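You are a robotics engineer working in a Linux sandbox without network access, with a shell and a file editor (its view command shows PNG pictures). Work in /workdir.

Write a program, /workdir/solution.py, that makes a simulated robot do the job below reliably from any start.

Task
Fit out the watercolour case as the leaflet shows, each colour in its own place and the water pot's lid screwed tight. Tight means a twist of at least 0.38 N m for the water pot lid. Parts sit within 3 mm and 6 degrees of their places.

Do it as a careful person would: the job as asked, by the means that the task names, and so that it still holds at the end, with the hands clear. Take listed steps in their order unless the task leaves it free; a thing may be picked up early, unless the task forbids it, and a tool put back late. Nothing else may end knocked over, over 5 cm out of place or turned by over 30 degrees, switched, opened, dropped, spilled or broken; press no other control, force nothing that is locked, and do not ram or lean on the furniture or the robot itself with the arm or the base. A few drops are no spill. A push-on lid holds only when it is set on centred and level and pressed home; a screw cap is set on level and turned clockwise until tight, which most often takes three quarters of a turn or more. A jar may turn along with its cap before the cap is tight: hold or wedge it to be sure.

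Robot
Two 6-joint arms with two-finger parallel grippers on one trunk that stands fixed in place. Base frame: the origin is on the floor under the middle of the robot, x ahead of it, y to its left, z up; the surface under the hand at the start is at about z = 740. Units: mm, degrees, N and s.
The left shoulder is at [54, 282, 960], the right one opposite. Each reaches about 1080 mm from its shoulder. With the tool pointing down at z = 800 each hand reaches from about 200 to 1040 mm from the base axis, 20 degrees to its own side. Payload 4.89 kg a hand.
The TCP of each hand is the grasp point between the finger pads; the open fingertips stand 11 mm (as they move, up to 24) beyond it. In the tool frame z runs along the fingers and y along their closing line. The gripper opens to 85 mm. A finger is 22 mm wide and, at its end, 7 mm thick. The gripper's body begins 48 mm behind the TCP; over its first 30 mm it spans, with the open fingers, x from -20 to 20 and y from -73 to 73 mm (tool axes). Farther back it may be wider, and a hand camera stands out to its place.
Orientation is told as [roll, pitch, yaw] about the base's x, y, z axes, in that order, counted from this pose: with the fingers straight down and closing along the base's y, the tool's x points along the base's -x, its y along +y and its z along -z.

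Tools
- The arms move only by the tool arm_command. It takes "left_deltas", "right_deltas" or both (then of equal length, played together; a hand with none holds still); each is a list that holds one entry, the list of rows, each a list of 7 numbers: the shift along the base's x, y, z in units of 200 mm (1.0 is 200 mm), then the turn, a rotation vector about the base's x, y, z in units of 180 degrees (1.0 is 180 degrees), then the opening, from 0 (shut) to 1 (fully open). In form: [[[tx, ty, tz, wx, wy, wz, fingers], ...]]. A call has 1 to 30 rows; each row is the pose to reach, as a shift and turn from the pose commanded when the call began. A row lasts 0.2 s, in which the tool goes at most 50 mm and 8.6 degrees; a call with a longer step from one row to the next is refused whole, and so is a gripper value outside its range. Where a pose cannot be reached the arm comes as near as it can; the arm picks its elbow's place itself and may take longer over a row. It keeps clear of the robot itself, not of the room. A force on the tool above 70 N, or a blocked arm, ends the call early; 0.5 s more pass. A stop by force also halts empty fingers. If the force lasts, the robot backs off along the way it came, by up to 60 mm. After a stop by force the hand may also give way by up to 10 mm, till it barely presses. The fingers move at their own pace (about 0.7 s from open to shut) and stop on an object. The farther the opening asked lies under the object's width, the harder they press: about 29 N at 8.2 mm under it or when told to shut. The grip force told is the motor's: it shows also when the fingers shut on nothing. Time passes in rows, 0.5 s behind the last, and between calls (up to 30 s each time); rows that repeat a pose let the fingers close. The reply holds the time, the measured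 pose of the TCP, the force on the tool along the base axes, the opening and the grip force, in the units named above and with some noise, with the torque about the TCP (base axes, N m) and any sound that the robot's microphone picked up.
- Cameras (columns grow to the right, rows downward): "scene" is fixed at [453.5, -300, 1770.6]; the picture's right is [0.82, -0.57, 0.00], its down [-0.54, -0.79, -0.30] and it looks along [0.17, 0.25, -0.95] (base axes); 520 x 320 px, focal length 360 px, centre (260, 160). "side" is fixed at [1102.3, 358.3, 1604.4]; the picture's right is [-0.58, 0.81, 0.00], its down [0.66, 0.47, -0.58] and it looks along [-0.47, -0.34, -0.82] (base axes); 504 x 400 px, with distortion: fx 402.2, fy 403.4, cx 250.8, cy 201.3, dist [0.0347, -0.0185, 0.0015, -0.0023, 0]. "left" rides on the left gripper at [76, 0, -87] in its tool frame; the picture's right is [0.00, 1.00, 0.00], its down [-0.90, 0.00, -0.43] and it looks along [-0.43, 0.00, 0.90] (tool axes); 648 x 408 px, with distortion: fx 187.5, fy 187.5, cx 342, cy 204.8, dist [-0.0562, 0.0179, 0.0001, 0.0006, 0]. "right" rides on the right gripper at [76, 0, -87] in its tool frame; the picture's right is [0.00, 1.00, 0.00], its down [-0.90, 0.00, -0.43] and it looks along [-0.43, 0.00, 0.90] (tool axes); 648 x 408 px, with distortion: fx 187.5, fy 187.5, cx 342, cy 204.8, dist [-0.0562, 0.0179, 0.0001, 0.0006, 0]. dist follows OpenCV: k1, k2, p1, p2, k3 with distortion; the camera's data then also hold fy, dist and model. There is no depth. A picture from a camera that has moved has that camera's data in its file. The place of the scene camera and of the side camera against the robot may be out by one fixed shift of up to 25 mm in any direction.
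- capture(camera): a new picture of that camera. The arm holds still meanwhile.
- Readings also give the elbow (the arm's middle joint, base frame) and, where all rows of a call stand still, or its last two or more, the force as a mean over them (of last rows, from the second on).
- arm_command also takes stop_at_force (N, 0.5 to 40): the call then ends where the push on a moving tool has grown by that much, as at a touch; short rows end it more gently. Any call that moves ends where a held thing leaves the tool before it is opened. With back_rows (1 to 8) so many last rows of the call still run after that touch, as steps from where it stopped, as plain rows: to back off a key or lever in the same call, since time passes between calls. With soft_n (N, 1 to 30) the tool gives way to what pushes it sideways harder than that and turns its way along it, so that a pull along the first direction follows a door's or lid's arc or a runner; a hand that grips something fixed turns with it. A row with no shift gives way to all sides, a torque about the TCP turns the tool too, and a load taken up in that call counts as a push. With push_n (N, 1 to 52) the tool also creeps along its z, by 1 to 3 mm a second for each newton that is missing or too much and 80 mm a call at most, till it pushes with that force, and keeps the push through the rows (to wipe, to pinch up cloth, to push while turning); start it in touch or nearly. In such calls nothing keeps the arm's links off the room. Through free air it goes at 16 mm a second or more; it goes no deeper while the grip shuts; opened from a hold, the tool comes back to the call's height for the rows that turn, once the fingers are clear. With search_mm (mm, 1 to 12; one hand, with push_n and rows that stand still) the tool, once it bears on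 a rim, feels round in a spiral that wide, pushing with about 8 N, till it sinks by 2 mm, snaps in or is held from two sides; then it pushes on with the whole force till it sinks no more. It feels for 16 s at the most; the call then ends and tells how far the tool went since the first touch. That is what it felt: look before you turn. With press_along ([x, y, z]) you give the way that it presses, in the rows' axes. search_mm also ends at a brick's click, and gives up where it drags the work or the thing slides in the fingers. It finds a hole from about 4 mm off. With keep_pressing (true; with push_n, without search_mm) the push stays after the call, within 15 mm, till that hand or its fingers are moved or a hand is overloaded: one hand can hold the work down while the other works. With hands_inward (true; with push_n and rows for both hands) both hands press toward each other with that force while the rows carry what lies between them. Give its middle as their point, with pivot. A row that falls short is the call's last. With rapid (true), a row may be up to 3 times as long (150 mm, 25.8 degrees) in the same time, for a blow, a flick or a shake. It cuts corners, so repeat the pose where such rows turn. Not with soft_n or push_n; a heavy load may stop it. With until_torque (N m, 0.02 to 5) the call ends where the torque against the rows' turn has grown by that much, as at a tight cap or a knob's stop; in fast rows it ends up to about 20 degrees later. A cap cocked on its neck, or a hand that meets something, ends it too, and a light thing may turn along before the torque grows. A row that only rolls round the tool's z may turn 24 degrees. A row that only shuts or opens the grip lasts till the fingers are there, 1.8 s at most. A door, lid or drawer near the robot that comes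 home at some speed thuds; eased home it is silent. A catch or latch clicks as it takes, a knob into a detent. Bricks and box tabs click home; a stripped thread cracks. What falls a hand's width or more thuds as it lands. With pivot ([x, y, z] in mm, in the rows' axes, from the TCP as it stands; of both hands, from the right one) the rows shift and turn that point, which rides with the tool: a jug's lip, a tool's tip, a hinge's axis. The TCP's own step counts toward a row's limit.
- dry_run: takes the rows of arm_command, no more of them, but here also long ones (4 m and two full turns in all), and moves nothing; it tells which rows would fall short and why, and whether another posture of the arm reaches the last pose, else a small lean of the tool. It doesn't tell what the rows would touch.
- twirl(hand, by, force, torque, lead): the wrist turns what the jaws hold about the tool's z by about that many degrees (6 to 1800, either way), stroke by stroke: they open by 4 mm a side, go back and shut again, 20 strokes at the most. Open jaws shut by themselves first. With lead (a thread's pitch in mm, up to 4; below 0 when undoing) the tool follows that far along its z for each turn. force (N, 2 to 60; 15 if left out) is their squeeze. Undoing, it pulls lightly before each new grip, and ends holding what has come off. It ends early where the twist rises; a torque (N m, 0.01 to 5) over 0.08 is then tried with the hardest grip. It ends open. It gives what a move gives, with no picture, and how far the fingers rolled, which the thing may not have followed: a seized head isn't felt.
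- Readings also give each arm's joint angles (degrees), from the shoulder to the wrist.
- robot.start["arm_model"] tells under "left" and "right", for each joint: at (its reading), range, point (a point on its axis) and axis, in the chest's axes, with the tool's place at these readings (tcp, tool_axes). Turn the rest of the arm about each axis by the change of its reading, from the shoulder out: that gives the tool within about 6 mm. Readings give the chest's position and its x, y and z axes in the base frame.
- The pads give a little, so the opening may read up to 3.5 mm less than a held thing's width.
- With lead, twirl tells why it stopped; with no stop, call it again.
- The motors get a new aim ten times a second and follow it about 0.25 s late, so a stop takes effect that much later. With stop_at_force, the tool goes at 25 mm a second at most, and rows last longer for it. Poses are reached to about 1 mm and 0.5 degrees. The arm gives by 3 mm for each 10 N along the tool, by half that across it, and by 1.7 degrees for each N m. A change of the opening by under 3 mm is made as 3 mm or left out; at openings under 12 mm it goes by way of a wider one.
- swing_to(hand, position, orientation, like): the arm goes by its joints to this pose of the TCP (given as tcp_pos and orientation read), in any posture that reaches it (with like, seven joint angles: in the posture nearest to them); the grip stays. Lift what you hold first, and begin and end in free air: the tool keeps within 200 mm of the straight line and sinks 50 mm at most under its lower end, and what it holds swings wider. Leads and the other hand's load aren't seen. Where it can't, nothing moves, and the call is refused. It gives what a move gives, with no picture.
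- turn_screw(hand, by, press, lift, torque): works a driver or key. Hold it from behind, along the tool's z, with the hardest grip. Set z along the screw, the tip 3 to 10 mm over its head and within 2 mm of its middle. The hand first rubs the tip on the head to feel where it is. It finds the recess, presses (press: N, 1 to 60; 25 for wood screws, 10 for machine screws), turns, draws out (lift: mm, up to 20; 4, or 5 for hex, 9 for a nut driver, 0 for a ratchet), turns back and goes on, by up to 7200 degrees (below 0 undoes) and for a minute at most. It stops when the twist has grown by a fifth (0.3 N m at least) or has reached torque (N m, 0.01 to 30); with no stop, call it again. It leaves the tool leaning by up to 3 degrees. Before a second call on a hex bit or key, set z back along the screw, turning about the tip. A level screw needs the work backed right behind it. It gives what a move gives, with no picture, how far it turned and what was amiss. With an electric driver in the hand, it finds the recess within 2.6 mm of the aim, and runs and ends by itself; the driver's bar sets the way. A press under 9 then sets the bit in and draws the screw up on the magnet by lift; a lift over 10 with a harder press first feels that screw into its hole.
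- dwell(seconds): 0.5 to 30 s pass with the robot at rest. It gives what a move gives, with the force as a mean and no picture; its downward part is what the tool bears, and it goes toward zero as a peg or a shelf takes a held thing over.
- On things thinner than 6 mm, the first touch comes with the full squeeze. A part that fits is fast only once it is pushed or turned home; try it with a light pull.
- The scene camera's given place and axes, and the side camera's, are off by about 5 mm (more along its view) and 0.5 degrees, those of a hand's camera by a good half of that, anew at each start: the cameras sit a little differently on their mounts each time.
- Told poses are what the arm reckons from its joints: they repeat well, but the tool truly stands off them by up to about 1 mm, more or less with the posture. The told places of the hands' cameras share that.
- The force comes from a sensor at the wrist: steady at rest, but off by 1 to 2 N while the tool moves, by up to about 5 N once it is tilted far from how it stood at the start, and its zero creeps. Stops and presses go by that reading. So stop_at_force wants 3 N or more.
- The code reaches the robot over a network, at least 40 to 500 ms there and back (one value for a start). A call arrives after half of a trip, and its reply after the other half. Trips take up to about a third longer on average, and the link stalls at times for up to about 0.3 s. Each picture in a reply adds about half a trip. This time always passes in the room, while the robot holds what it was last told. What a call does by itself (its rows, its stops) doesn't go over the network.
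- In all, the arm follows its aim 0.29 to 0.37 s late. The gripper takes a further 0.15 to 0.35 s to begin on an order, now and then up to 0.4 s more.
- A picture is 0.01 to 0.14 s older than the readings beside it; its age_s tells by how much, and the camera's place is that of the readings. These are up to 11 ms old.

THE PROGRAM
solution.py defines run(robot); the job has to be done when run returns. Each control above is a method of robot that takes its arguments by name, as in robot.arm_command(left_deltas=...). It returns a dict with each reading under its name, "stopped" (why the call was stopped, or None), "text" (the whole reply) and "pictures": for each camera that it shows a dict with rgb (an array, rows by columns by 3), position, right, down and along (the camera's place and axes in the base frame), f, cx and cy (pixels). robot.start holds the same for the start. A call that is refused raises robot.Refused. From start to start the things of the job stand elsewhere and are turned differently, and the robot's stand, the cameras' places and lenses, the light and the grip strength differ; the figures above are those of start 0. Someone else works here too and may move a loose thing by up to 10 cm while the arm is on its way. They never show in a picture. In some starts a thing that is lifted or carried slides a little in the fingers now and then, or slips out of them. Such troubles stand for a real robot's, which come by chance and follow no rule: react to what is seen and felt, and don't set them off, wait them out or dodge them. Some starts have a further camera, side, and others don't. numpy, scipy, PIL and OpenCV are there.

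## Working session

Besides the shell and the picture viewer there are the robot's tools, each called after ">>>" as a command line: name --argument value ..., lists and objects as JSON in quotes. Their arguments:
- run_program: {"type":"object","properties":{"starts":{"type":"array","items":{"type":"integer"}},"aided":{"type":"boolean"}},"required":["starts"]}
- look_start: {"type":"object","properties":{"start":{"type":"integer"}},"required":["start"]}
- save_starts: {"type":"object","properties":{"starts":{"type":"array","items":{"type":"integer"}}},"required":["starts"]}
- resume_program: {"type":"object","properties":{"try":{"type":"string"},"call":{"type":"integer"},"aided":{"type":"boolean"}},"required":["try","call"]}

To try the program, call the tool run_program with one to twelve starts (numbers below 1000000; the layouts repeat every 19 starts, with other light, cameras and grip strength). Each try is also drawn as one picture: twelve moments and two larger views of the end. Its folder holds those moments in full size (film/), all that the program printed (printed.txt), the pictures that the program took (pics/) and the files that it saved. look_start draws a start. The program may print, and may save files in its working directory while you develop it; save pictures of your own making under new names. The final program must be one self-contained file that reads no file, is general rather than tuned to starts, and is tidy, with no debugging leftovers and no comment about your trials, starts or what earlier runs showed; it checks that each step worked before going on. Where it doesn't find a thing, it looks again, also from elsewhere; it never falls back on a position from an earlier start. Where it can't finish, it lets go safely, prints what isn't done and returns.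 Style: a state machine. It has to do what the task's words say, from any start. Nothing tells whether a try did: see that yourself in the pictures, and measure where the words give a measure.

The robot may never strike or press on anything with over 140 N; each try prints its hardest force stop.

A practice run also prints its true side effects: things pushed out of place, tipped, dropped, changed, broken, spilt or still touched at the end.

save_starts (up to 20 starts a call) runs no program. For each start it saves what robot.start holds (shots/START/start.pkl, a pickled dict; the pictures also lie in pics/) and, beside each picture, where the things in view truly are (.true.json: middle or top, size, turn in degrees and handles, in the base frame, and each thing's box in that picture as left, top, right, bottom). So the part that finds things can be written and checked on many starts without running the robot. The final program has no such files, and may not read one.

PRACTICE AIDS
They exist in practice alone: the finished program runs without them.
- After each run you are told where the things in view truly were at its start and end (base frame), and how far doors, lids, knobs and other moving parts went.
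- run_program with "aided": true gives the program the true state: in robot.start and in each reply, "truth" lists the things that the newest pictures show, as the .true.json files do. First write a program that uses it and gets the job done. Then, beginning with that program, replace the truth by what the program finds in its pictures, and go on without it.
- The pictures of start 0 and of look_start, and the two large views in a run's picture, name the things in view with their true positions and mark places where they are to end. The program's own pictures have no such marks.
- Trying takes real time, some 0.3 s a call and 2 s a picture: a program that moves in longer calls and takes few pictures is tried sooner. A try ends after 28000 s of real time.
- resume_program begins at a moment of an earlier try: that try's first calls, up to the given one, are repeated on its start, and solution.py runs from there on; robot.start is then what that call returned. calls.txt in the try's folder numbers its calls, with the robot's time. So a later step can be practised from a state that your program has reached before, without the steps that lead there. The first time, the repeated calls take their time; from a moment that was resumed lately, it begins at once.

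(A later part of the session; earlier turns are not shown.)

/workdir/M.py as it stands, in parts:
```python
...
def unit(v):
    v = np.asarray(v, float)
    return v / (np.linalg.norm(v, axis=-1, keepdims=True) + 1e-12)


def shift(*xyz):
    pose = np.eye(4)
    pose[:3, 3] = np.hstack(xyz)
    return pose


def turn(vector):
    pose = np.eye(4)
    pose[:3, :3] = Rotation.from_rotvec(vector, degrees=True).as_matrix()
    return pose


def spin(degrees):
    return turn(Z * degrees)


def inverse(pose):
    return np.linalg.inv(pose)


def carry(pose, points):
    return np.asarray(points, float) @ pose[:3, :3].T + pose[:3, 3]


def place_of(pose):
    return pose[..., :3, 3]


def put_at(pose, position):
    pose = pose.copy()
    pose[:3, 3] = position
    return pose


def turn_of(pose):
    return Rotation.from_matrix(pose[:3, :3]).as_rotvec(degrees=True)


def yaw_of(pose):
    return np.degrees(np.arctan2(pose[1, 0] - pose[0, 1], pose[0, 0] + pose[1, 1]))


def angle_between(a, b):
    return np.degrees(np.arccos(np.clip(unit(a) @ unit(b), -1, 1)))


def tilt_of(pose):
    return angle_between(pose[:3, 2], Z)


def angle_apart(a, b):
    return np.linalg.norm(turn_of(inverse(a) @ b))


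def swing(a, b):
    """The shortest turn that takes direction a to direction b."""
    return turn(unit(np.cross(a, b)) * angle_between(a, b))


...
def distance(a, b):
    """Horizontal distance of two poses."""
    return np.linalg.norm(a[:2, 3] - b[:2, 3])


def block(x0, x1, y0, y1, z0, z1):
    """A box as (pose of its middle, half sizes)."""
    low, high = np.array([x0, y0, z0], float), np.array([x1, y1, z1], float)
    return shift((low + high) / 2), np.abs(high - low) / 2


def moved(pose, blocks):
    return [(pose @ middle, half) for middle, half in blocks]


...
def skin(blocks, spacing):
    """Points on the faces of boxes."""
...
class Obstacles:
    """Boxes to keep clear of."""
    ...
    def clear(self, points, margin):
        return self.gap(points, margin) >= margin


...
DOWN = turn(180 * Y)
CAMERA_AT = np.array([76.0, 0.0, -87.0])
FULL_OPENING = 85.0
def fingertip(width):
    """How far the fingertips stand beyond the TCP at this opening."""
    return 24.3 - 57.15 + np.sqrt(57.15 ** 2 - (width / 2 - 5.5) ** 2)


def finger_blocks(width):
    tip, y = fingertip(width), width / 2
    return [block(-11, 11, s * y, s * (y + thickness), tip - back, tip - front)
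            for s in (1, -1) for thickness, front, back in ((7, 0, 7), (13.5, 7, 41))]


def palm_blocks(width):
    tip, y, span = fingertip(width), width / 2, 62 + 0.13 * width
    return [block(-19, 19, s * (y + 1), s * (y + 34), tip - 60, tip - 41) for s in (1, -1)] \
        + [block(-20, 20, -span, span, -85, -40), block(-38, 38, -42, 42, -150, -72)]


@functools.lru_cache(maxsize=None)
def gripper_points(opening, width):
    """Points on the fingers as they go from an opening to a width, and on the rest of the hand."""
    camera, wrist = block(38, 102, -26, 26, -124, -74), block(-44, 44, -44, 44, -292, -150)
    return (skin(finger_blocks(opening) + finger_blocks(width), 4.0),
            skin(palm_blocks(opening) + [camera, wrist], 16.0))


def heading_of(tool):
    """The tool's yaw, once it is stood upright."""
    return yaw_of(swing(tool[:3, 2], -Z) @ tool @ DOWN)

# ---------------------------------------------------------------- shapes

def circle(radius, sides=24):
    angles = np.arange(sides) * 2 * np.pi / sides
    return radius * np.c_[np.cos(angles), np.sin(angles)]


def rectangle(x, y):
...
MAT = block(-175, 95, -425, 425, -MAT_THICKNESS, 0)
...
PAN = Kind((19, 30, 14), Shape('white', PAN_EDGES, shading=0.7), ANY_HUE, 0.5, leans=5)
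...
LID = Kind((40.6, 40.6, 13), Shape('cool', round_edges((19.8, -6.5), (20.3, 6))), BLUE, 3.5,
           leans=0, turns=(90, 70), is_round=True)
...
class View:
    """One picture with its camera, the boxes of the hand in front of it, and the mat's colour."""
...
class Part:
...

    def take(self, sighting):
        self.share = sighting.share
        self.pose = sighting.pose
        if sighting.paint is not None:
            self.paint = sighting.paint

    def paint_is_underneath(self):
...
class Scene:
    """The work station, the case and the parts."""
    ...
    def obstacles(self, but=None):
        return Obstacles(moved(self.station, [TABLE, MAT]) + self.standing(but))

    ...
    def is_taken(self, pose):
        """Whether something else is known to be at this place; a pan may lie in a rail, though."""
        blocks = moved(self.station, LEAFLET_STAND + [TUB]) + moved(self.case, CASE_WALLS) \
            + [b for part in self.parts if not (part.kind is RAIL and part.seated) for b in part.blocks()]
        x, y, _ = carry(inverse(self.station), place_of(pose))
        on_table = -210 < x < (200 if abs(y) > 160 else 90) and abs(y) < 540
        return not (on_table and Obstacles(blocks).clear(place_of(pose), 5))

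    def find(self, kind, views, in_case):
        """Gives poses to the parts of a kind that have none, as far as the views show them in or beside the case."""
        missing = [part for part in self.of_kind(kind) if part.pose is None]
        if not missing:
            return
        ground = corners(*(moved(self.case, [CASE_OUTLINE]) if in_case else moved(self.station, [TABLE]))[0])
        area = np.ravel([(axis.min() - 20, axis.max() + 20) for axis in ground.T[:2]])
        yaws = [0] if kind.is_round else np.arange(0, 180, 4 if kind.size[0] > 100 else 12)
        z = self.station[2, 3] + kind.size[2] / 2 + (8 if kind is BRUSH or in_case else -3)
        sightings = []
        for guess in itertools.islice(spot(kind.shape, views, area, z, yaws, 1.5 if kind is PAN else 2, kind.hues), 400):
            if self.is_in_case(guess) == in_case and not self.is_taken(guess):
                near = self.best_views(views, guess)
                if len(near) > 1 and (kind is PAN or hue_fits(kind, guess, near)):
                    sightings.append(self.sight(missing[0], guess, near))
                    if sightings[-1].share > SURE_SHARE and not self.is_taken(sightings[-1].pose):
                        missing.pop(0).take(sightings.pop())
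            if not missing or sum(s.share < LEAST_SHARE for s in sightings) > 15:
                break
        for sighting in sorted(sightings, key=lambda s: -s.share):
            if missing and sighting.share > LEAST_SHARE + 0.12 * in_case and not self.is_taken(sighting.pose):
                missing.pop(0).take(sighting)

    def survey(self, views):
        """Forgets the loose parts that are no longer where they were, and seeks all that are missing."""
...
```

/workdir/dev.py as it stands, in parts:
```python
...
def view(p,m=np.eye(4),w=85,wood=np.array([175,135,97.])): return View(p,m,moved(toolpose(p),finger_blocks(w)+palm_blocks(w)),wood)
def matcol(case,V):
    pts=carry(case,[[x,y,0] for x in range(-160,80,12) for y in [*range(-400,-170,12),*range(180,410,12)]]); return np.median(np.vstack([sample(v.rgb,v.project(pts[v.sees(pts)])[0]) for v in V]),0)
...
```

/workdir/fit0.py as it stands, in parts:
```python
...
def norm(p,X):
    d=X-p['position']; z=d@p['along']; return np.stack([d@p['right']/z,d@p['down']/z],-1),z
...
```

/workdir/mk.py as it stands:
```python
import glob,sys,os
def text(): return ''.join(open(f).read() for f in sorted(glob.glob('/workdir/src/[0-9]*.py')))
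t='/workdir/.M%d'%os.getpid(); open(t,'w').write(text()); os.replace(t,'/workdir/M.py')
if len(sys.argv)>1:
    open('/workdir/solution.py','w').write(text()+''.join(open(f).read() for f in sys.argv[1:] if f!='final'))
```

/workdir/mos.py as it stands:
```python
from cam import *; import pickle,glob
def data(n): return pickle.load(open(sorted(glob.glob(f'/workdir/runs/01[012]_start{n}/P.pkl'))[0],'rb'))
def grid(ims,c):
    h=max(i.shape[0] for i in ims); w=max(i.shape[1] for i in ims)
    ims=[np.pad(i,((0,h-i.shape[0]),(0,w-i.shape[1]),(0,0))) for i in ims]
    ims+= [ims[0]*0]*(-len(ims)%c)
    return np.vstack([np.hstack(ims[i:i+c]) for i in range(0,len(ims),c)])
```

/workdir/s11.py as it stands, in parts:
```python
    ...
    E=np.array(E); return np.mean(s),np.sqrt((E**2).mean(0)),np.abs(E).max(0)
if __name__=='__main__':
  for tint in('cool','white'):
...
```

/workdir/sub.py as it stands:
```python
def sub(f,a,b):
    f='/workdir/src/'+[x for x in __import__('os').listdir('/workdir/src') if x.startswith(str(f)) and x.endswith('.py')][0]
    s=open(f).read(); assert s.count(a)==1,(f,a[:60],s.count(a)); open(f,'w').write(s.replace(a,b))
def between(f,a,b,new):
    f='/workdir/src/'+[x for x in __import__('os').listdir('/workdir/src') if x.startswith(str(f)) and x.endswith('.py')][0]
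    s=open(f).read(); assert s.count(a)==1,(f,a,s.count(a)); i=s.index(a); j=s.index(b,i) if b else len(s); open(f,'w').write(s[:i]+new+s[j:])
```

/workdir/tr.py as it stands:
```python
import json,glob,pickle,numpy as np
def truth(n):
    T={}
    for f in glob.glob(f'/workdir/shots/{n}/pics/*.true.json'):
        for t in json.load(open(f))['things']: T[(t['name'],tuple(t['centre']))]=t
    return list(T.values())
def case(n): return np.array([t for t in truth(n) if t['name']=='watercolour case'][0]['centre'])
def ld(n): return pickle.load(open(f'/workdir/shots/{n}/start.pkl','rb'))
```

```bash
cd /workdir && export OMP_NUM_THREADS=1; python - <<'E'
from sub import *
sub(6,"-210 < x <","-207 < x <")
sub(6,"for s in sightings) > 15","for s in sightings) > (8 if in_case else 25)")
E
(python t_survey.py "NS[8:]" b > o2.txt &  python t_survey.py "NS[:8]"; wait; cat o2.txt) | cut -c1-170
```

```text
1 6s: (sponge s0.88 [ 110. -349.    7.] t19 y-26) | low [(0.56, 'orange pan'), (0.58, 'front rail')]
14 9s: [red pan/red s0.55 e[ 0.3  0.  -1. ] tilt 10/180 blank] | low [(0.45, 'green pan'), (0.46, 'yellow pan')]
17 8s: | low [(0.5, 'orange pan'), (0.5, 'yellow pan')]
3 8s: | low [(0.53, 'beige pan'), (0.62, 'back rail')]
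19 6s: [front rail/pan s0.60 e[-2.  -0.4 -4.4] tilt 1/0] [dish/china s0.62 e[-2.8 -1.1  0.8] tilt 0/0] | low [(0.6, 'teal pan'), (0.61, 'yellow pan')]
21 8s: [back rail/pan s0.59 e[ 1.4 -2.2  0.3] tilt 0/0] | low [(0.51, 'beige pan'), (0.59, 'dish')]
23 8s: [front rail/pan s0.64 e[-0.4 -3.5  0.3] tilt 0/0] (water pot s0.73 [   6. -451.   15.] t15 y0) | low [(0.58, 'white pan'), (0.61, 'pink pan')]
24 7s: | low [(0.55, 'white pan'), (0.56, 'yellow pan')]
25 8s: (lid s0.69 [ 121. -300.    2.] t21 y53) | low [(0.55, 'beige pan'), (0.61, 'front rail')]
26 7s: (lid s0.71 [ 117. -346.    2.] t9 y3) | low [(0.55, 'white pan'), (0.59, 'beige pan')]
27 10s: (sponge s0.60 [ 114. -298.    7.] t19 y6) (lid s0.54 [ 130. -361.    1.] t21 y-79) | low [(0.52, 'yellow pan'), (0.58, 'dish')]
28 11s: [pink pan/black s0.48 e[1.  0.1 0.8] tilt 90/90] [black pan/purple s0.43 e[  93.6 -405.5   -6.7] tilt 53/0 blank] | low [(0.54, 'dish'), (0.54, 'red pan')]
29 6s: | low [(0.62, 'dish'), (0.64, 'front rail')]
32 7s: [back rail/pan s0.55 e[-2.4 -0.7  0.3] tilt 0/0] (sponge s0.84 [ 120. -373.    6.] t26 y109) | low [(0.62, 'front rail'), (0.63, 'red pan')]
33 9s: [pink pan/pink s0.62 e[ 1.3 -2.6  0.3] tilt 0/0] | low [(0.44, 'green pan'), (0.46, 'red pan')]
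36 9s: | low [(0.38, 'white pan'), (0.45, 'orange pan')]
```

```bash
cd /workdir && python - <<'E'
from tr import *
s=ld(0); print(s.keys()); m=s['arm_model']['right']
for k,v in m.items(): print(k,np.round(v,1).tolist() if not isinstance(v,str) else v)
print([tuple(case(n)[:2]) for n in range(19)])
E
ls runs; ls runs/009*; ls runs/009*/pics | head -5; cat runs/009*/printed.txt | cut -c1-200 | head -40; df -h /workdir | tail -1
```

```text
dict_keys(['stopped', 'text', 't', 'left_tcp_pos', 'left_orientation', 'left_force', 'left_wrist_torque', 'left_width', 'left_grasp_force', 'left_joint angles', 'left_elbow', 'right_tcp_pos', 'right_orientation', 'right_force', 'right_wrist_torque', 'right_width', 'right_grasp_force', 'right_joint angles', 'right_elbow', 'chest position', 'chest axes', 'pictures', 'arm_model'])
at [3.0, 9.4, 0.0, 97.4, 106.8, 90.0, 2.9]
range [[-170.0, 170.0], [-95.0, 112.0], [0.0, 0.0], [2.0, 164.0], [-66.0, 273.0], [-170.0, 170.0], [-175.0, 175.0]]
point [[60.0, -420.0, 0.0], [52.9, -282.2, 0.0], [52.9, -282.2, 0.0], [128.7, -409.4, 419.3], [503.6, -390.0, 306.4], [497.0, -263.2, 306.4], [596.9, -258.0, 206.5]]
axis [[0.0, 0.0, 1.0], [-0.1, 1.0, 0.0], [0.0, 0.0, 0.0], [-0.1, 1.0, 0.0], [0.1, -1.0, 0.0], [-1.0, -0.1, -0.0], [0.0, -0.0, -1.0]]
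002_start0
003_start0
004_start0
005_start0
006_start0
007_start0
008_start0
009_start0
010_start1
010_start14
010_start17
010_start3
011_start19
011_start21
011_start23
011_start24
011_start25
011_start26
011_start27
011_start28
011_start29
011_start32
011_start33
011_start36
P.pkl
calls.txt
film
film.png
pics
printed.txt
solution.py
146_right.json
146_right.png
150_right.json
150_right.png
153_left.json
right [ 811.2 -173.9  857.5] err [-0.8 -0.8 -4.7] [ 0.1 -0.1 -0.2] F [0.2, 0.8, -0.5] T [-0.1, 0.03, 0.01] w 40.7 27.6 None 167.3
right [ 811.3 -174.6  889.9] err [-0.1  0.   0.4] [ 0.  -0.1  0.1] F [0.0, 0.6, -0.8] T [-0.09, 0.01, -0.01] w 40.7 27.8 None 170.9
right [ 811.3 -174.6  889.9] err [0.6 0.6 0.8] [-0.1  0.2  0.1] F [0.0, 1.1, -0.6] T [-0.14, 0.01, 0.0] w 40.7 27.4 None 175.0
left [650 100 950] err [-0.5  0.7 -0.2] [ 0.2 -0.1 -0. ] F [1.7, -0.3, -2.2] T [-0.11, -0.22, 0.01] w 56.2 0.1 None 178.6
left [ 713.4 -128.9  900. ] err [-0.9  1.  -0.1] [ 0.3 -0.  -0.1] F [1.1, -0.4, -2.4] T [-0.11, -0.27, 0.03] w 56.2 0.2 None 180.7
left [ 758.6 -150.   866.7] err [-0.1  1.1  0.3] [ 0.3 -0.   0. ] F [0.6, -0.1, -1.5] T [-0.11, -0.21, 0.04] w 56.2 0.0 None 182.0
left [ 795.5 -167.2  847.7] err [-0.   0.5 -0.8] [ 0.3 -0.  -0.1] F [0.8, -0.4, -1.1] T [-0.06, -0.12, 0.05] w 56.2 0.0 None 185.2
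left [ 795.5 -167.2  847.7] err [-0.3  0.3 -0.8] [ 0.2 -0.1 -0.1] F [-0.4, -2.3, -1.5] T [-0.08, -0.19, 0.04] w 37.1 29.2 None 187.0
right [ 811.3 -174.6  889.9] err [0.9 0.7 0.4] [0.  0.1 0. ] F [0.1, 1.0, -0.6] T [-0.11, 0.03, 0.0] w 50.8 0.1 None 189.1
right [ 811.3 -174.6  892.4] err [ 0.1  2.5 -0.6] [ -0.6  -0.1 -15.9] F [0.3, 0.6, -0.2] T [-0.08, 0.03, -0.01] w 50.8 0.1 None 190.8
right [ 811.3 -174.6  892.4] err [ 0.6  2.  -0.3] [ -0.8  -0.2 -16. ] F [-0.7, -1.2, 0.1] T [-0.22, 0.04, -0.01] w 40.3 28.8 None 193.0
right [ 811.3 -174.6  892.4] err [ 0.6  2.2 -0.4] [ -0.6  -0.  -16.1] F [-0.1, -1.6, -0.1] T [-0.38, 0.0, 0.04] w 40.3 28.5 None 194.8
   L [1.5, 3.1, -1.7] [-0.03, -0.12, -0.05] 37.1 28.8
right [ 811.3 -174.6  892.4] err [ 0.4  2.2 -0.7] [ -0.8   0.1 -16.3] F [1.5, -1.7, -0.3] T [-0.3, 0.02, 0.04] w 40.3 28.7 None 196.5
   L [-0.6, 2.5, -2.0] [0.01, -0.31, -0.04] 37.1 29.2
right [ 811.3 -174.6  892.4] err [ 0.5  2.1 -0.8] [ -0.4   0.4 -15.8] F [2.5, 0.4, -0.2] T [-0.36, 0.01, 0.03] w 40.3 28.5 None 198.2
   L [-1.3, 0.1, -1.9] [0.11, -0.3, 0.02] 37.1 28.8
right [ 811.3 -174.6  892.4] err [-0.2  2.5 -0.7] [ -0.3   0.4 -16.2] F [0.3, 0.5, -0.5] T [-0.06, 0.05, -0.01] w 50.4 0.0 None 199.7
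right [ 811.3 -174.6  892.4] err [-0.1  2.4 -0.4] [ -0.5  -0.  -16. ] F [0.3, 0.5, -0.4] T [-0.06, 0.04, -0.01] w 50.4 0.0 None 202.8
right [ 811.3 -174.6  892.4] err [ 0.6  1.9 -0.2] [ -0.7  -0.  -16.1] F [-1.0, -1.6, 0.1] T [-0.18, 0.0, 0.0] w 40.7 28.5 None 205.0
right [ 811.3 -174.6  892.4] err [ 0.4  1.7 -0.3] [ -0.6   0.1 -15.8] F [-0.2, -0.7, -0.2] T [-0.33, 0.02, 0.03] w 40.7 28.5 None 206.7
   L [1.2, 1.4, -1.8] [0.07, -0.19, 0.01] 37.1 28.6
right [ 811.3 -174.6  892.4] err [ 0.2  2.3 -0.5] [ -0.6   0.2 -15.9] F [1.9, -1.5, -0.1] T [-0.27, 0.06, 0.04] w 40.7 29.4 None 208.4
   L [-0.4, 1.4, -2.2] [0.01, -0.35, 0.03] 37.1 29.3
right [ 811.3 -174.6  892.4] err [ 0.5  2.2 -0.6] [ -0.4   0.3 -16.3] F [2.7, -0.2, -0.2] T [-0.2, -0.07, 0.05] w 40.7 28.6 None 210.2
   L [-1.6, 0.2, -1.9] [-0.02, -0.28, 0.04] 37.1 29.1
right [ 811.3 -174.6  892.4] err [ 0.1  2.4 -0.6] [ -0.4   0.3 -15.8] F [0.3, 0.7, -0.2] T [-0.09, 0.04, -0.01] w 50.0 0.1 None 211.7
right [ 811.3 -174.6  892.4] err [ 0.2  2.4 -0.4] [ -0.7  -0.1 -16. ] F [0.2, 0.6, -0.4] T [-0.07, 0.02, 0.0] w 50.0 0.0 None 214.8
right [ 811.3 -174.6  892.4] err [ 0.3  1.4 -0. ] [ -0.7  -0.  -16. ] F [0.4, -1.6, -0.1] T [-0.3, -0.09, 0.01] w 40.3 29.0 None 217.2
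right [ 811.3 -174.6  892.4] err [ 0.4  2.3 -0.2] [ -0.8  -0.2 -16.1] F [1.0, -2.7, 0.2] T [-0.36, 0.04, 0.03] w 40.3 28.3 None 218.9
   L [0.3, 2.4, -2.0] [0.07, -0.24, 0.1] 37.1 28.5
right [ 811.3 -174.6  892.4] err [ 0.4  1.9 -0.3] [ -0.8   0.3 -15.8] F [1.5, -0.9, -0.3] T [-0.35, 0.02, 0.03] w 40.3 28.6 None 220.7
   L [-0.7, 0.7, -1.6] [0.16, -0.25, 0.06] 37.1 28.5
right [ 811.3 -174.6  892.4] err [ 0.8  2.6 -0.6] [ -0.7   0.4 -16.1] F [2.8, -1.6, -0.1] T [-0.3, 0.03, 0.04] w 40.3 28.8 None 222.4
   L [-1.6, 1.1, -1.2] [0.12, -0.22, 0.11] 37.1 28.6
right [ 811.3 -174.6  892.4] err [-0.1  2.8 -0.6] [ -0.    0.6 -16.1] F [0.6, 0.6, -0.3] T [-0.08, 0.09, -0.01] w 50.4 0.0 None 223.9
right [ 811.3 -174.6  892.4] err [-0.1  2.8 -0.5] [ -0.4   0.  -16. ] F [0.1, 0.4, -0.3] T [-0.04, 0.03, 0.02] w 50.4 0.0 None 227.1
right [ 811.3 -174.6  892.4] err [ 0.2  1.6 -0. ] [ -0.7  -0.  -16.1] F [0.0, -1.5, 0.1] T [-0.14, 0.06, 0.0] w 40.7 28.8 None 229.2
right [ 811.3 -174.6  892.4] err [ 0.1  2.1 -0.2] [ -0.7   0.1 -15.9] F [0.7, -2.1, 0.2] T [-0.24, -0.02, 0.03] w 40.7 29.4 None 230.9
   L [0.0, 2.4, -2.3] [-0.08, -0.23, 0.07] 37.1 28.9
/dev/vda        252G  2.5G   79G   4% /Traceback (most recent call last):
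  File "<stdin>", line 3, in <module>
    return _wrapfunc(a, 'round', decimals=decimals, out=out)
    return _wrapit(obj, method, *args, **kwds)
    result = getattr(arr, method)(*args, **kwds)
numpy._core._exceptions._UFuncOutputCastingError: Cannot cast ufunc 'multiply' output from dtype('float64') to dtype('bool') with casting rule 'same_kind'
```

```bash
cd /workdir && cat > src/7_arm.py <<'E'


# ---------------------------------------------------------------- the arms

class Setback(Exception):
    """Something went otherwise than planned."""


class Arm:
    """One arm: its readings, its commanded pose (aim), its reach and its camera."""

    def __init__(self, robot, name):
        start = robot.start
        self.robot, self.name, self.side = robot, name, 1 if name == 'left' else -1
        self.shoulder = np.add(start['arm_model'][name]['point'][0], start['chest position'])
        self.mount, self.wood = np.eye(4), None
        self.read(start)
        self.aim, self.opening = self.pose, FULL_OPENING

    def read(self, reply):
        roll, pitch, yaw = reply[f'{self.name}_orientation']
        self.pose = shift(reply[f'{self.name}_tcp_pos']) @ spin(yaw) @ turn(pitch * Y) @ turn(roll * X) @ DOWN
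        self.width, self.twist = reply[f'{self.name}_width'], reply[f'{self.name}_wrist_torque'][2]

    def wrist(self, position, axis):
        """For a TCP and tool axis: the wrist's outer joint, the link that leads to it, and the arm's stretch."""
        joint = position - 242 * axis
        x, y, _ = joint - self.shoulder
        azimuth = np.arctan2(y, x) + self.side * np.arcsin(134 / max(np.hypot(x, y), 134))
        across = np.array([-np.sin(azimuth), np.cos(azimuth), 0])
        link = unit(np.cross(axis, across))
        way = joint - 100 * link - self.shoulder
        return joint, link, np.linalg.norm(way - (way @ across) * across)

    def roll(self, tool):
        """The last joint's angle at this pose."""
        _, link, _ = self.wrist(place_of(tool), tool[:3, 2])
        return np.degrees(np.arctan2(-link @ tool[:3, 1], -link @ tool[:3, 0]))

    def posed(self, position, axis, roll):
        _, link, _ = self.wrist(position, axis)
        tool = shift(position)
        tool[:3, :3] = np.c_[-link, np.cross(link, axis), axis]
        return tool @ spin(-roll)

    def reaches(self, tool):
        return 280 < self.wrist(place_of(tool), tool[:3, 2])[2] < 809 and abs(self.roll(tool)) < 168

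    def drawn_in(self, tool):
        """The pose, moved toward the shoulder as far as the arm's length demands."""
        joint, _, stretch = self.wrist(place_of(tool), tool[:3, 2])
        return shift(unit((self.shoulder - joint) * [1, 1, 0]) * 1.1 * max(0, stretch - 806)) @ tool

    def line(self, start, goal, step):
        """Poses along a straight line, in steps that a row can take and with the roll kept in range."""
        ends = np.array([[*place_of(pose), *pose[:3, 2], self.roll(pose)] for pose in (start, goal)])
        count = max(1, int(np.ceil(np.linalg.norm(ends[1, :3] - ends[0, :3]) / step)))
        while True:
            poses = [self.posed(p[:3], unit(p[3:6]), p[6]) for p in np.linspace(*ends, count + 1)]
            widest = max(angle_apart(a, b) for a, b in zip(poses, poses[1:]))
            if widest < 8.2:
                return poses[1:]
            count = int(count * widest / 8) + 1

    def play(self, poses, **options):
        """Runs through poses in as few calls as may be; tells why it was stopped, if it was."""
        while poses:
            batch = list(itertools.takewhile(lambda pose: angle_apart(self.aim, pose) < 150, poses[:30]))
            rows = [[*(place_of(pose) - place_of(self.aim)) / 200, *turn_of(pose @ inverse(self.aim)) / 180,
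                     self.opening / FULL_OPENING] for pose in batch]
            reply = self.robot.arm_command(**{f'{self.name}_deltas': [np.array(rows).tolist()]}, **options)
            self.read(reply)
            poses, self.aim, stopped = poses[len(batch):], batch[-1], reply['stopped']
            astray = np.linalg.norm(place_of(self.pose) - place_of(self.aim)) > 6 or angle_apart(self.pose, self.aim) > 5
            if stopped or astray:
                self.aim = self.pose
            if stopped and 'asked' in stopped:
                return stopped
            if stopped or (astray and 'push_n' not in options):
                raise Setback(f'the {self.name} arm was stopped: {stopped or "it fell short"}')
        return None

    def go(self, *goals, step=45):
        """Moves through free air, pausing at each corner."""
        poses = []
        for start, goal in zip((self.aim,) + goals, goals):
            poses += self.line(start, goal, step) + [goal]
        self.play(poses)
        self.aim = shift(0.3 * (place_of(self.pose) - place_of(self.aim))) @ self.aim

    def rise(self, height):
        """Goes straight up, gently at first; from then on the aim is where the tool is."""
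        start = self.aim
        self.play(self.line(start, shift(9 * Z) @ start, 3)
                  + self.line(shift(9 * Z) @ start, self.drawn_in(shift(height * Z) @ start), 15))

    def feel(self, goal, step, force):
        """Moves toward a goal till something is touched; gives the way that was left, or None."""
        if self.play(self.line(self.aim, goal, step), stop_at_force=force):
            return (place_of(goal) - place_of(self.pose)) @ goal[:3, 2]
        return None

    def set_jaws(self, opening):
        self.opening = float(np.clip(opening, 0, FULL_OPENING))
        self.play([self.aim] * 2)

    def look(self):
        picture = self.robot.capture(camera=self.name)['pictures'][self.name]
        return View(picture, self.mount, moved(self.pose, finger_blocks(self.width) + palm_blocks(self.width)), self.wood)
E
python - <<'E'
from sub import *
import re
sub(7,"except" if 0 else "            astray = np.linalg.norm(place_of(self.pose) - place_of(self.aim)) > 6 or angle_apart(self.pose, self.aim) > 5\n",
"            astray = np.linalg.norm(place_of(self.pose - self.aim)) > 6 or angle_apart(self.pose, self.aim) > 5\n")
E
cat > t0.py <<'E'
from dev import *
from tr import *
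class R: start=ld(0)
a=Arm(R,'right'); print(a.roll(a.pose),a.wrist(place_of(a.pose),a.pose[:3,2]))
for t in(shift(700,-100,900)@spin(150)@DOWN,shift(700,-100,900)@turn([10,-40,0])@spin(-100)@DOWN):
    r=a.roll(t); print(r,np.abs(a.posed(place_of(t),t[:3,2],r)-t).max(),len(a.line(a.pose,t,45)))
print([tuple(map(int,case(n)[:2])) for n in range(19)])
import timeit; print(timeit.timeit(lambda:a.reaches(t),number=1000),timeit.timeit(lambda:angle_apart(t,a.pose),number=1000),timeit.timeit(lambda:spin(30),number=1000))
E
python t0.py; grep -n "stopped\|asked" runs/009*/printed.txt | cut -c1-250 | head -5
```

```text
-2.9441118102456993 (array([ 597. , -258.1, 1266.4]), array([1.  , 0.05, 0.  ]), np.float64(539.9806048408443))
134.2385559054065 8.661960038125471e-13 20
-115.71434609604411 9.605649609056854e-13 14
[(765, -60), (715, -160), (715, -10), (715, 40), (815, -10), (715, -10), (815, 40), (665, -10), (815, 40), (715, -160), (665, 40), (715, 40), (665, -60), (815, -160), (815, -10), (665, -60), (815, -110), (715, -10), (715, 40)]
0.09989468999992823 0.05931913600034022 0.009980202001315774
66:right [ 811.3 -174.6  892.4] err [ 0.5  1.7 -0.3] [-0.7  0.1 -7.3] F [0.3, -0.6, 0.2] T [-0.04, -0.02, -0.29] w 40.3 28.8 stopped in row 5 (right hand): the torque grew by the amount asked; the commanded pose is now the measured one 265.9
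68:stopped in row 5 (right hand): the torque grew by the amount asked; the commanded pose is now the measured one
```

```bash
cd /workdir && python - <<'E'
from sub import *
between(7,'    def play(self','    def set_jaws','''    def play(self, poses, **options):
        """Runs through poses in as few calls as may be; tells whether a stop that was asked for ended it."""
        while poses:
            batch = list(itertools.takewhile(lambda pose: angle_apart(self.aim, pose) < 150, poses[:30]))
            rows = [[*place_of(pose - self.aim) / 200, *turn_of(pose @ inverse(self.aim)) / 180,
                     self.opening / FULL_OPENING] for pose in batch]
            try:
                reply = self.robot.arm_command(**{f'{self.name}_deltas': [np.array(rows).tolist()]}, **options)
            except self.robot.Refused as refusal:
                raise Setback(f'a move was refused: {refusal}') from refusal
            self.read(reply)
            poses, self.aim = poses[len(batch):], batch[-1]
            if reply['stopped']:
                self.aim = self.pose
                if 'asked' in reply['stopped']:
                    return True
                raise Setback(reply['stopped'])
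        return False

    def go(self, *goals, step=45):
        """Moves through free air, pausing at each corner."""
        self.play([pose for start, goal in zip((self.aim,) + goals, goals) for pose in self.line(start, goal, step) + [goal]])
        error = place_of(self.pose - self.aim)
        if np.linalg.norm(error) > 5 or angle_apart(self.pose, self.aim) > 4:
            self.aim = self.pose
            raise Setback(f'the {self.name} arm fell short')
        self.aim = shift(0.3 * error) @ self.aim

    def withdraw(self, way):
        """Leaves what it has touched, gently at first."""
        near = shift(9 * unit(way)) @ self.aim
        self.play(self.line(self.aim, near, 3) + self.line(near, self.drawn_in(shift(way) @ self.aim), 15))
        self.aim = self.pose

    def feel(self, goal, creep, step, force):
        """Moves toward a goal, in short steps over the last stretch; tells whether something was touched."""
        way = place_of(goal - self.aim)
        near = shift(-unit(way) * min(creep, 0.9 * np.linalg.norm(way))) @ goal
        return self.play(self.line(self.aim, near, 4.5) + self.line(near, goal, step), stop_at_force=force)

    def press(self, poses, force, **options):
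        """Runs through poses while pushing along the tool, then takes the push off."""
        self.play(poses, push_n=force, **options)
        self.aim = self.pose @ shift(0.3 * force * Z)
        self.play([self.pose])

''')
sub(7,'''        return joint, link, np.linalg.norm(way - (way @ across) * across)
''','''        joints = joint - np.array([0 * link, 100 * link, 100 * link - 127 * self.side * across])
        return joints, link, np.linalg.norm(way - (way @ across) * across)
''')
sub(7,"the wrist's outer joint, the link that leads to it, and","the wrist's joints, its middle link's direction and")
sub(7,'''        joint, _, stretch = self.wrist(place_of(tool), tool[:3, 2])
        return shift(unit((self.shoulder - joint) *''','''        joints, _, stretch = self.wrist(place_of(tool), tool[:3, 2])
        return shift(unit((self.shoulder - joints[0]) *''')
sub(7,'''    def reaches(self, tool):
        return 280 < self.wrist(place_of(tool), tool[:3, 2])[2] < 809 and abs(self.roll(tool)) < 168
''','''    def reaches(self, tool, slack=0):
        return self.wrist(place_of(tool), tool[:3, 2])[2] < 809 + slack and abs(self.roll(tool)) < 168 + slack

    def room(self, tool, obstacles, limit, load=()):
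        """How far the hand, the wrist and a load stay from the obstacles at this pose, up to a limit."""
        points = np.vstack([hand_points(round(self.opening)), np.reshape(load, (-1, 3))])
        joints = self.wrist(place_of(tool), tool[:3, 2])[0]
        return min(obstacles.gap(carry(tool, points), limit), obstacles.gap(joints, limit + 60) - 60)
''')
between(2,'@functools.lru_cache(maxsize=None)\ndef gripper_points','def heading_of','''@functools.lru_cache(maxsize=None)
def finger_points(opening, width):
    """Points on the fingers as they go from an opening to a width."""
    return skin(finger_blocks(opening) + finger_blocks(width), 4.0)


@functools.lru_cache(maxsize=None)
def palm_points(opening):
    """Points on the hand behind its fingers."""
    camera, wrist = block(38, 102, -26, 26, -124, -74), block(-44, 44, -44, 44, -292, -150)
    return skin(palm_blocks(opening) + [camera, wrist], 18.0)


@functools.lru_cache(maxsize=None)
def hand_points(opening):
    return np.vstack([skin(finger_blocks(opening), 12.0), palm_points(opening)])


''')
E
cat > src/8_plan.py <<'E'


# ---------------------------------------------------------------- planning

Grip = namedtuple('Grip', 'pose width opening')
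Plan = namedtuple('Plan', 'arm grip target seats')
HOVER, RELEASE_GAP, STEEPEST = 45.0, 7.0, 60.0


@functools.lru_cache(maxsize=None)
def holds(kind, seating):
    """The ways to hold a kind: the tool's poses in its frame, the widths, and how much each is disliked."""
    is_long = kind.size[0] > 100
    yaws = range(0, 360, 15 if kind.is_round else 180 if seating or is_long else 90)
    most = kind.leans if seating or is_long else 180
    found = []
    for yaw, lean, offset, ease in itertools.product(yaws, range(-most, most + 1, 5), kind.offsets, (0, 1.5, 3)):
        width = kind.size[1 if yaw % 180 == 0 else 0]
        if offset == kind.offsets[0] or yaw % 180 == 0:
            pose = shift(offset * X) @ spin(yaw) @ turn(lean * Y) @ DOWN @ shift((kind.depth - ease - fingertip(width)) * Z)
            found.append((pose, width, 1.5 * ease + 0.04 * abs(offset - kind.offsets[0]) + 0.2 * abs(lean) * seating))
    return tuple(np.array(column) for column in zip(*found))


class Planner:
    """Works out how to take a part and where to put it: into its seat, or down again in a better way."""

    def __init__(self, scene, arms, part):
        self.scene, self.arms, self.part, self.kind = scene, arms, part, part.kind
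        self.obstacles = scene.obstacles(but=part)

    def allows(self, arm, tool, opening, width):
        return (arm.reaches(tool) and self.obstacles.clear(carry(tool, finger_points(opening, width)), 1.0)
                and self.obstacles.clear(carry(tool, palm_points(opening)), 4.0)
                and self.obstacles.clear(arm.wrist(place_of(tool), tool[:3, 2])[0], 62))

    def can_take(self, arm, grip, pose):
        tools = (pose @ grip.pose @ shift(-back * Z) for back in (0, 15, HOVER))
        return all(self.allows(arm, tool, grip.opening, grip.width) for tool in tools)

    def can_put(self, arm, grip, target):
        tool = target @ grip.pose
        return arm.reaches(shift(25 * Z) @ tool) and self.allows(arm, tool, grip.width + RELEASE_GAP, grip.width)

    def grips(self, pose, seating):
        """Yields arms and grips for the part at this pose, the handiest first; obstacles are not heeded."""
        poses, widths, costs = holds(self.kind, seating)
        tools = pose @ poses
        tilts = np.degrees(np.arccos(np.clip(-tools[:, 2, 2], -1, 1)))
        leans = np.degrees(np.arccos(np.clip(-poses[:, 2, 2], -1, 1)))
        costs = costs + 0.05 * tilts + 0.04 * np.abs(leans) + 6 * np.abs(tools[:, 2, 1])
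        options = []
        for arm in self.arms:
            turning = 3 - np.einsum('ij,nij->n', arm.aim[:3, :3], tools[:, :3, :3])
            effort = costs + 0.5 * np.sqrt(np.abs(turning)) + distance(arm.aim, pose) / 300
            options += [(effort[i] + tight, arm, Grip(poses[i], widths[i], widths[i] + gap))
                        for i in np.flatnonzero(tilts <= STEEPEST + 0.5) if arm.reaches(tools[i])
                        for gap, tight in ((14, 0), (9, 1), (6, 3))]
        for _, arm, grip in sorted(options, key=lambda option: option[0]):
            yield arm, grip

    def seat_for(self, arm, grip):
        """The pose in its seat to which this arm can bring the part, or None."""
        seat, kind = self.scene.seat(self.part), self.kind
        if kind is LID and arm.name != 'right' or angle_between(grip.pose[:3, 2], -Z) > kind.leans + 8:
            return None
        targets = [seat @ spin(yaw - kind.is_round * heading_of(grip.pose)) for yaw in kind.turns]
        if not kind.is_round:
            targets.sort(key=lambda target: abs(arm.roll(target @ grip.pose) - 0.5 * arm.roll(arm.aim)))
        return next((target for target in targets if self.can_put(arm, grip, target)), None)

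    def direct(self, pose):
        for arm, grip in self.grips(pose, True):
            target = self.seat_for(arm, grip)
            if target is not None and self.can_take(arm, grip, pose):
                return Plan(arm, grip, target, True)
        return None

    @functools.cached_property
    def spots(self):
        """Free places on the mat, the handiest first."""
        standing, seat = Obstacles(self.scene.standing(but=self.part)), self.scene.seat(self.part)
        places = [self.scene.station @ shift(x, y, 0) for x in range(-135, 60, 25) for y in range(-385, 386, 22)]
        rooms = [standing.gap(place_of(place) + 7 * Z, 65) for place in places]
        costs = [0.04 * (distance(place, seat) + distance(place, self.part.pose)) - room for place, room in zip(places, rooms)]
        spots = []
        for i in np.argsort(costs):
            if rooms[i] > 33 and all(distance(places[i], spot) > 45 for spot in spots):
                spots.append(places[i])
        return spots

    def rests(self, arm, grip, roll):
        """Yields ways to lay the part down, rolled so far from upright: where it is let go, and how it then lies."""
        axis, floor = grip.pose[:3, 1], Obstacles([block(-900, 900, -900, 900, -900, 0)])
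        for amiss in (0, 10, -10) + (20, -20) * (roll == 0 and self.kind is PAN):
            held, lying = (shift(self.kind.height(a) * Z) @ a for a in (turn((roll + amiss) * axis), turn(roll * axis)))
            points = carry(held @ grip.pose, np.vstack([finger_points(grip.width + RELEASE_GAP, grip.width),
                                                        palm_points(grip.width + RELEASE_GAP)]))
            if angle_between((held @ grip.pose)[:3, 2], -Z) > STEEPEST + 0.5 or not floor.clear(points, 1.0):
                continue
            for spot in self.spots:
                frames = sorted((spot @ spin(yaw) for yaw in range(0, 360, 30)),
                                key=lambda frame: abs(arm.roll(frame @ held @ grip.pose)))
                fitting = (frame for frame in frames if self.can_put(arm, grip, frame @ held) and self.lies_free(frame @ lying))
                for frame in itertools.islice(fitting, 2):
                    yield frame @ held, frame @ lying

    def lies_free(self, pose):
        points = carry(shift(12 * Z) @ pose, skin(self.kind.body, 12.0))
        over_mat = Obstacles(moved(self.scene.station @ shift(0, 0, 20), [(MAT[0], MAT[1] + [-8, -8, 100])]))
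        return self.obstacles.clear(points, 6) and not any(over_mat.clear(point, 0.1) for point in points[::3])

    def leads_on(self, pose, rolls):
        """Whether the part can be dealt with from this pose, with so many more re-layings."""
        if tilt_of(pose) > 45:
            return rolls > 0 and self.detour(pose, rolls - 1) is not None
        return self.direct(pose) is not None and not (self.part.is_blank() and self.peep(pose) is None)

    def rest_for(self, arm, grip, rolls, options=(0,)):
        for roll in options:
            for held, lying in itertools.islice(self.rests(arm, grip, roll), 30 if roll == 0 else 3):
                if self.leads_on(lying, rolls):
                    return held
        return None

    def detour(self, pose, rolls=2):
        """A plan to lay the part down again: upright if that can be done, else on the way to it."""
        for options in ((0,), (90, -90), (180,))[:rolls + 1]:
            takes = ((arm, grip) for arm, grip in self.grips(pose, False)
                     if any(abs(angle_between((turn(roll * grip.pose[:3, 1]) @ grip.pose)[:3, 2], -Z)) < STEEPEST + 20
                            for roll in options) and self.can_take(arm, grip, pose))
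            for arm, grip in itertools.islice(takes, 60):
                target = self.rest_for(arm, grip, rolls, options)
                if target is not None:
                    return Plan(arm, grip, target, False)
        return None

    def peep(self, pan):
        """An arm and a pose from which its camera sees a flat pan's rim from close by, or None."""
        options = [(arm, shift(place_of(pan)) @ spin(yaw_of(pan if pan[2, 2] > 0 else pan @ DOWN) + yaw)
                    @ shift(-45, 0, 58) @ turn(-45 * Y) @ DOWN @ shift(-CAMERA_AT))
                   for arm in self.arms for yaw in (0, 180, 90, 270)]
        options.sort(key=lambda option: distance(option[0].aim, pan) + abs(option[0].roll(option[1])))
        return next(((arm, tool) for arm, tool in options
                     if arm.reaches(tool) and arm.room(tool, self.obstacles, 8) >= 8), None)


def route(arm, goal, scene, obstacles, load):
    """Corners of a free way to a goal: short hops go straight, all else passes over the tallest part."""
    def raised(tool, height, back):
        lowest = carry(tool, np.vstack([hand_points(round(arm.opening)), np.reshape(load, (-1, 3))]))[:, 2].min()
        return arm.drawn_in(shift(-back, 0, max(0, scene.station[2, 3] + height - lowest)) @ tool)

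    start = arm.aim
    margin = 0.8 * min(arm.room(tool, obstacles, 15, load) for tool in (start, goal)) - 0.3
    ways = [[goal]] * int(distance(start, goal) < 30 and angle_apart(start, goal) < 30)
    ways += [[raised(start, height, 0), raised(start, height, back), raised(goal, height, back), raised(goal, height, 0), goal]
             for height, back in ((62, 0), (100, 0), (100, 70), (150, 140), (220, 220))]
    for way in ways:
        way = [b for a, b in zip([start] + way, way) if not np.allclose(a, b, atol=1e-3)] or [goal]
        poses = (pose for a, b in zip([start] + way, way) for pose in arm.line(a, b, 20))
        if all(arm.reaches(pose, 6) and arm.room(pose, obstacles, 15, load) >= margin for pose in poses):
            return way
    raise Setback(f'the {arm.name} arm has no free way')
E
python - <<'E'
from sub import *
sub(6,'''    def take(self, sighting):
        self.share = sighting.share
        self.pose = sighting.pose
        if sighting.paint is not None:
            self.paint = sighting.paint
''','''    def is_blank(self):
        return self.kind is PAN and self.paint is None

    def take(self, sighting):
        self.share = sighting.share
        self.pose = sighting.pose
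        if sighting.paint is not None:
            self.paint = sighting.paint if self.paint is None else (self.paint + 2 * sighting.paint) / 3
''')
E
cat > t_plan.py <<'E'
from dev import *
from tr import ld
import sys
cal=pickle.load(open('cal.pkl','rb'))
def scene(n):
    f='scene%d.pkl'%n
    if not os.path.exists('cache/'+f):
        P=data(n)['P']; V=[]
        for h in('left','right'):
            case,m=cal[n,h]; W=[view(p,m) for p in P if p['hand']==h and p['tag'] in('survey','cal')]; w=matcol(case,W[:5])
            for v in W: v.wood=w
            V+=W
        S=Scene(put_at(case,[*case[:2,3],749.3])); S.survey(V); pickle.dump((S.case,[(p.step.name,p.pose,p.paint) for p in S.parts]),open('cache/'+f,'wb'))
    case,L=pickle.load(open('cache/'+f,'rb')); S=Scene(case)
    for p,(nm,pose,paint) in zip(S.parts,L): p.pose,p.paint=pose,paint
    return S
def flat(kind,t):
    up=t[2,:3]; ax=np.eye(3)[np.abs(up).argmax()]*np.sign(up[np.abs(up).argmax()]); f=put_at(swing(t[:3,:3]@ax,Z)@t,place_of(t)); f[2,3]=749.3+kind.height(f); return f
if __name__=='__main__':
  for n in eval(sys.argv[1]):
    class R: start=ld(n%19)
    arms=Arm(R,'left'),Arm(R,'right'); S=scene(n); out='%d %s:'%(n,place_of(S.case)[:2].round()); T0=time.time()
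    for p in S.parts:
        t0=time.time(); o=''
        for k in range(5):
            pl=Planner(S,arms,p); plan=pl.direct(p.pose) if tilt_of(p.pose)<45 else None
            if p.is_blank() and pl.peep(p.pose) is None: o+='(nopeep)'; plan=None
            plan=plan or pl.detour(p.pose)
            if plan is None: o+='FAIL'; break
            a=plan.arm; a.aim=plan.target@plan.grip.pose; t1,t2=(angle_between((q@plan.grip.pose)[:3,2],-Z) for q in(p.pose,plan.target))
            o+=a.name[0]+('' if plan.seats and t2<1 and plan.grip.opening-plan.grip.width>13 and t1<25 else '[%d>%d o%d%s]'%(t1,t2,plan.grip.opening-plan.grip.width,'' if plan.seats else ' t%d>%d'%(tilt_of(p.pose),tilt_of(plan.target))))
            if plan.seats: p.pose=plan.target; p.seated=True; break
            p.pose=flat(p.kind,plan.target)
        dt=time.time()-t0; out+=' '+(p.step.name[:6]+':' if len(o)>1 else '')+o+('(%.0fs)'%dt if dt>2 else '')
    print(out,'%.0fs'%(time.time()-T0),flush=True)
E
mkdir -p cache; export OMP_NUM_THREADS=1; (timeout 550 python t_plan.py "NS[8:]" > o2.txt 2>&1 &  timeout 550 python t_plan.py "NS[:8]"; wait; cat o2.txt)
```

```text
1 [ 714. -160.]: r r l l l r pink p:l[0>0 o14 t0>0]l r l teal p:l[19>49 o14 t89>20]l l l l l r r r r l 1s
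14 [815. -10.]: back r:r[4>4 o14] r l l l l l l l teal p:l[5>5 o14] l l l r r r r r l 0s
17 [716. -10.]: r r l l orange:l[0>0 o14 t0>0]r l l purple:l[0>0 o14 t0>0]r l l l l l l r r r r l 1s
3 [716.  41.]: r r l l orange:l[0>0 o14 t0>0]l r l purple:l[20>19 o14 t0>0]l blue p:l[0>0 o14 t0>0]l l l beige :l[11>29 o14 t51>10]l l l r r r r l 1s
19 [764. -61.]: r front :r[1>0 o14 t1>0]r white :(nopeep)l[4>5 o14 t0>0]l l orange:l[0>0 o14 t0>0]l r l l l teal p:l[24>45 o14 t89>19]l l l l l r r r r l 2s
21 [716. -11.]: r r l l l red pa:r[6>34 o14 t51>10]r l l r r l beige :l[0>0 o14 t0>0]l l l r r r r l 0s
23 [816. -12.]: back r:r[4>5 o14] r l l l red pa:r[25>45 o14 t90>19]l l purple:r[5>5 o14] l l l l l l r r r r l 0s
24 [716. -10.]: r r white :l[24>45 o14 t89>19]l yellow:l[0>0 o14 t0>0]r l l l l l l l l l black :l[24>45 o9 t89>19]l r r r r l 0s
25 [814.  41.]: l r l l orange:(nopeep)l[59>59 o14 t90>90]l[19>49 o14 t89>20]l l l l l l l l l l r r r lid:r[9>10 o14 t21>9]r l 2s
26 [664. -10.]: r r white :(nopeep)l[0>0 o14 t0>0]l l l r l purple:l[28>0 o14] r teal p:r[28>0 o14] l beige :l[0>0 o14 t0>0]r l l l r r r r 1s
27 [814.  41.]: back r:l[4>4 o14] r l l orange:l[0>0 o14 t0>0]l l l l l teal p:l[28>0 o14] l l brown :l[4>5 o14] l sponge:r[5>20 o14 t19>0]r r r lid:r[1>10 o14 t21>9]r l 1s
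28 [ 716. -161.]: r r white :(nopeep)l[0>0 o14 t0>0]l l l r pink p:l[9>9 o14 t90>90]l[19>49 o14 t89>20]l r l l l l l black :(nopeep)FAIL r r r r l 1s
29 [665.  41.]: r r l l l l l purple:l[0>0 o14 t0>0]l l l l l l r sponge:r[0>0 o14 t0>0]r r r r l 1s
32 [ 814. -160.]: r r white :l[4>5 o14] r orange:l[0>0 o14 t0>0]r red pa:r[0>0 o14 t0>0]r r purple:r[4>5 o14] l l l beige :r[10>10 o14 t0>0]r brown :l[0>0 o14 t0>0]r[4>5 o14] black :l[20>20 o14 t0>0]r[5>4 o14] sponge:r[2>25 o14 t26>0]r r r r r 1s
33 [815. -11.]: back r:r[4>5 o14] r l l l l l purple:l[4>4 o14] l teal p:l[4>4 o14] l l l r r r r r l 0s
36 [717. -10.]: r r l l orange:l[0>0 o14 t0>0]r l l purple:l[0>0 o14 t0>0]r l l l l l l r r r r l 0s
```

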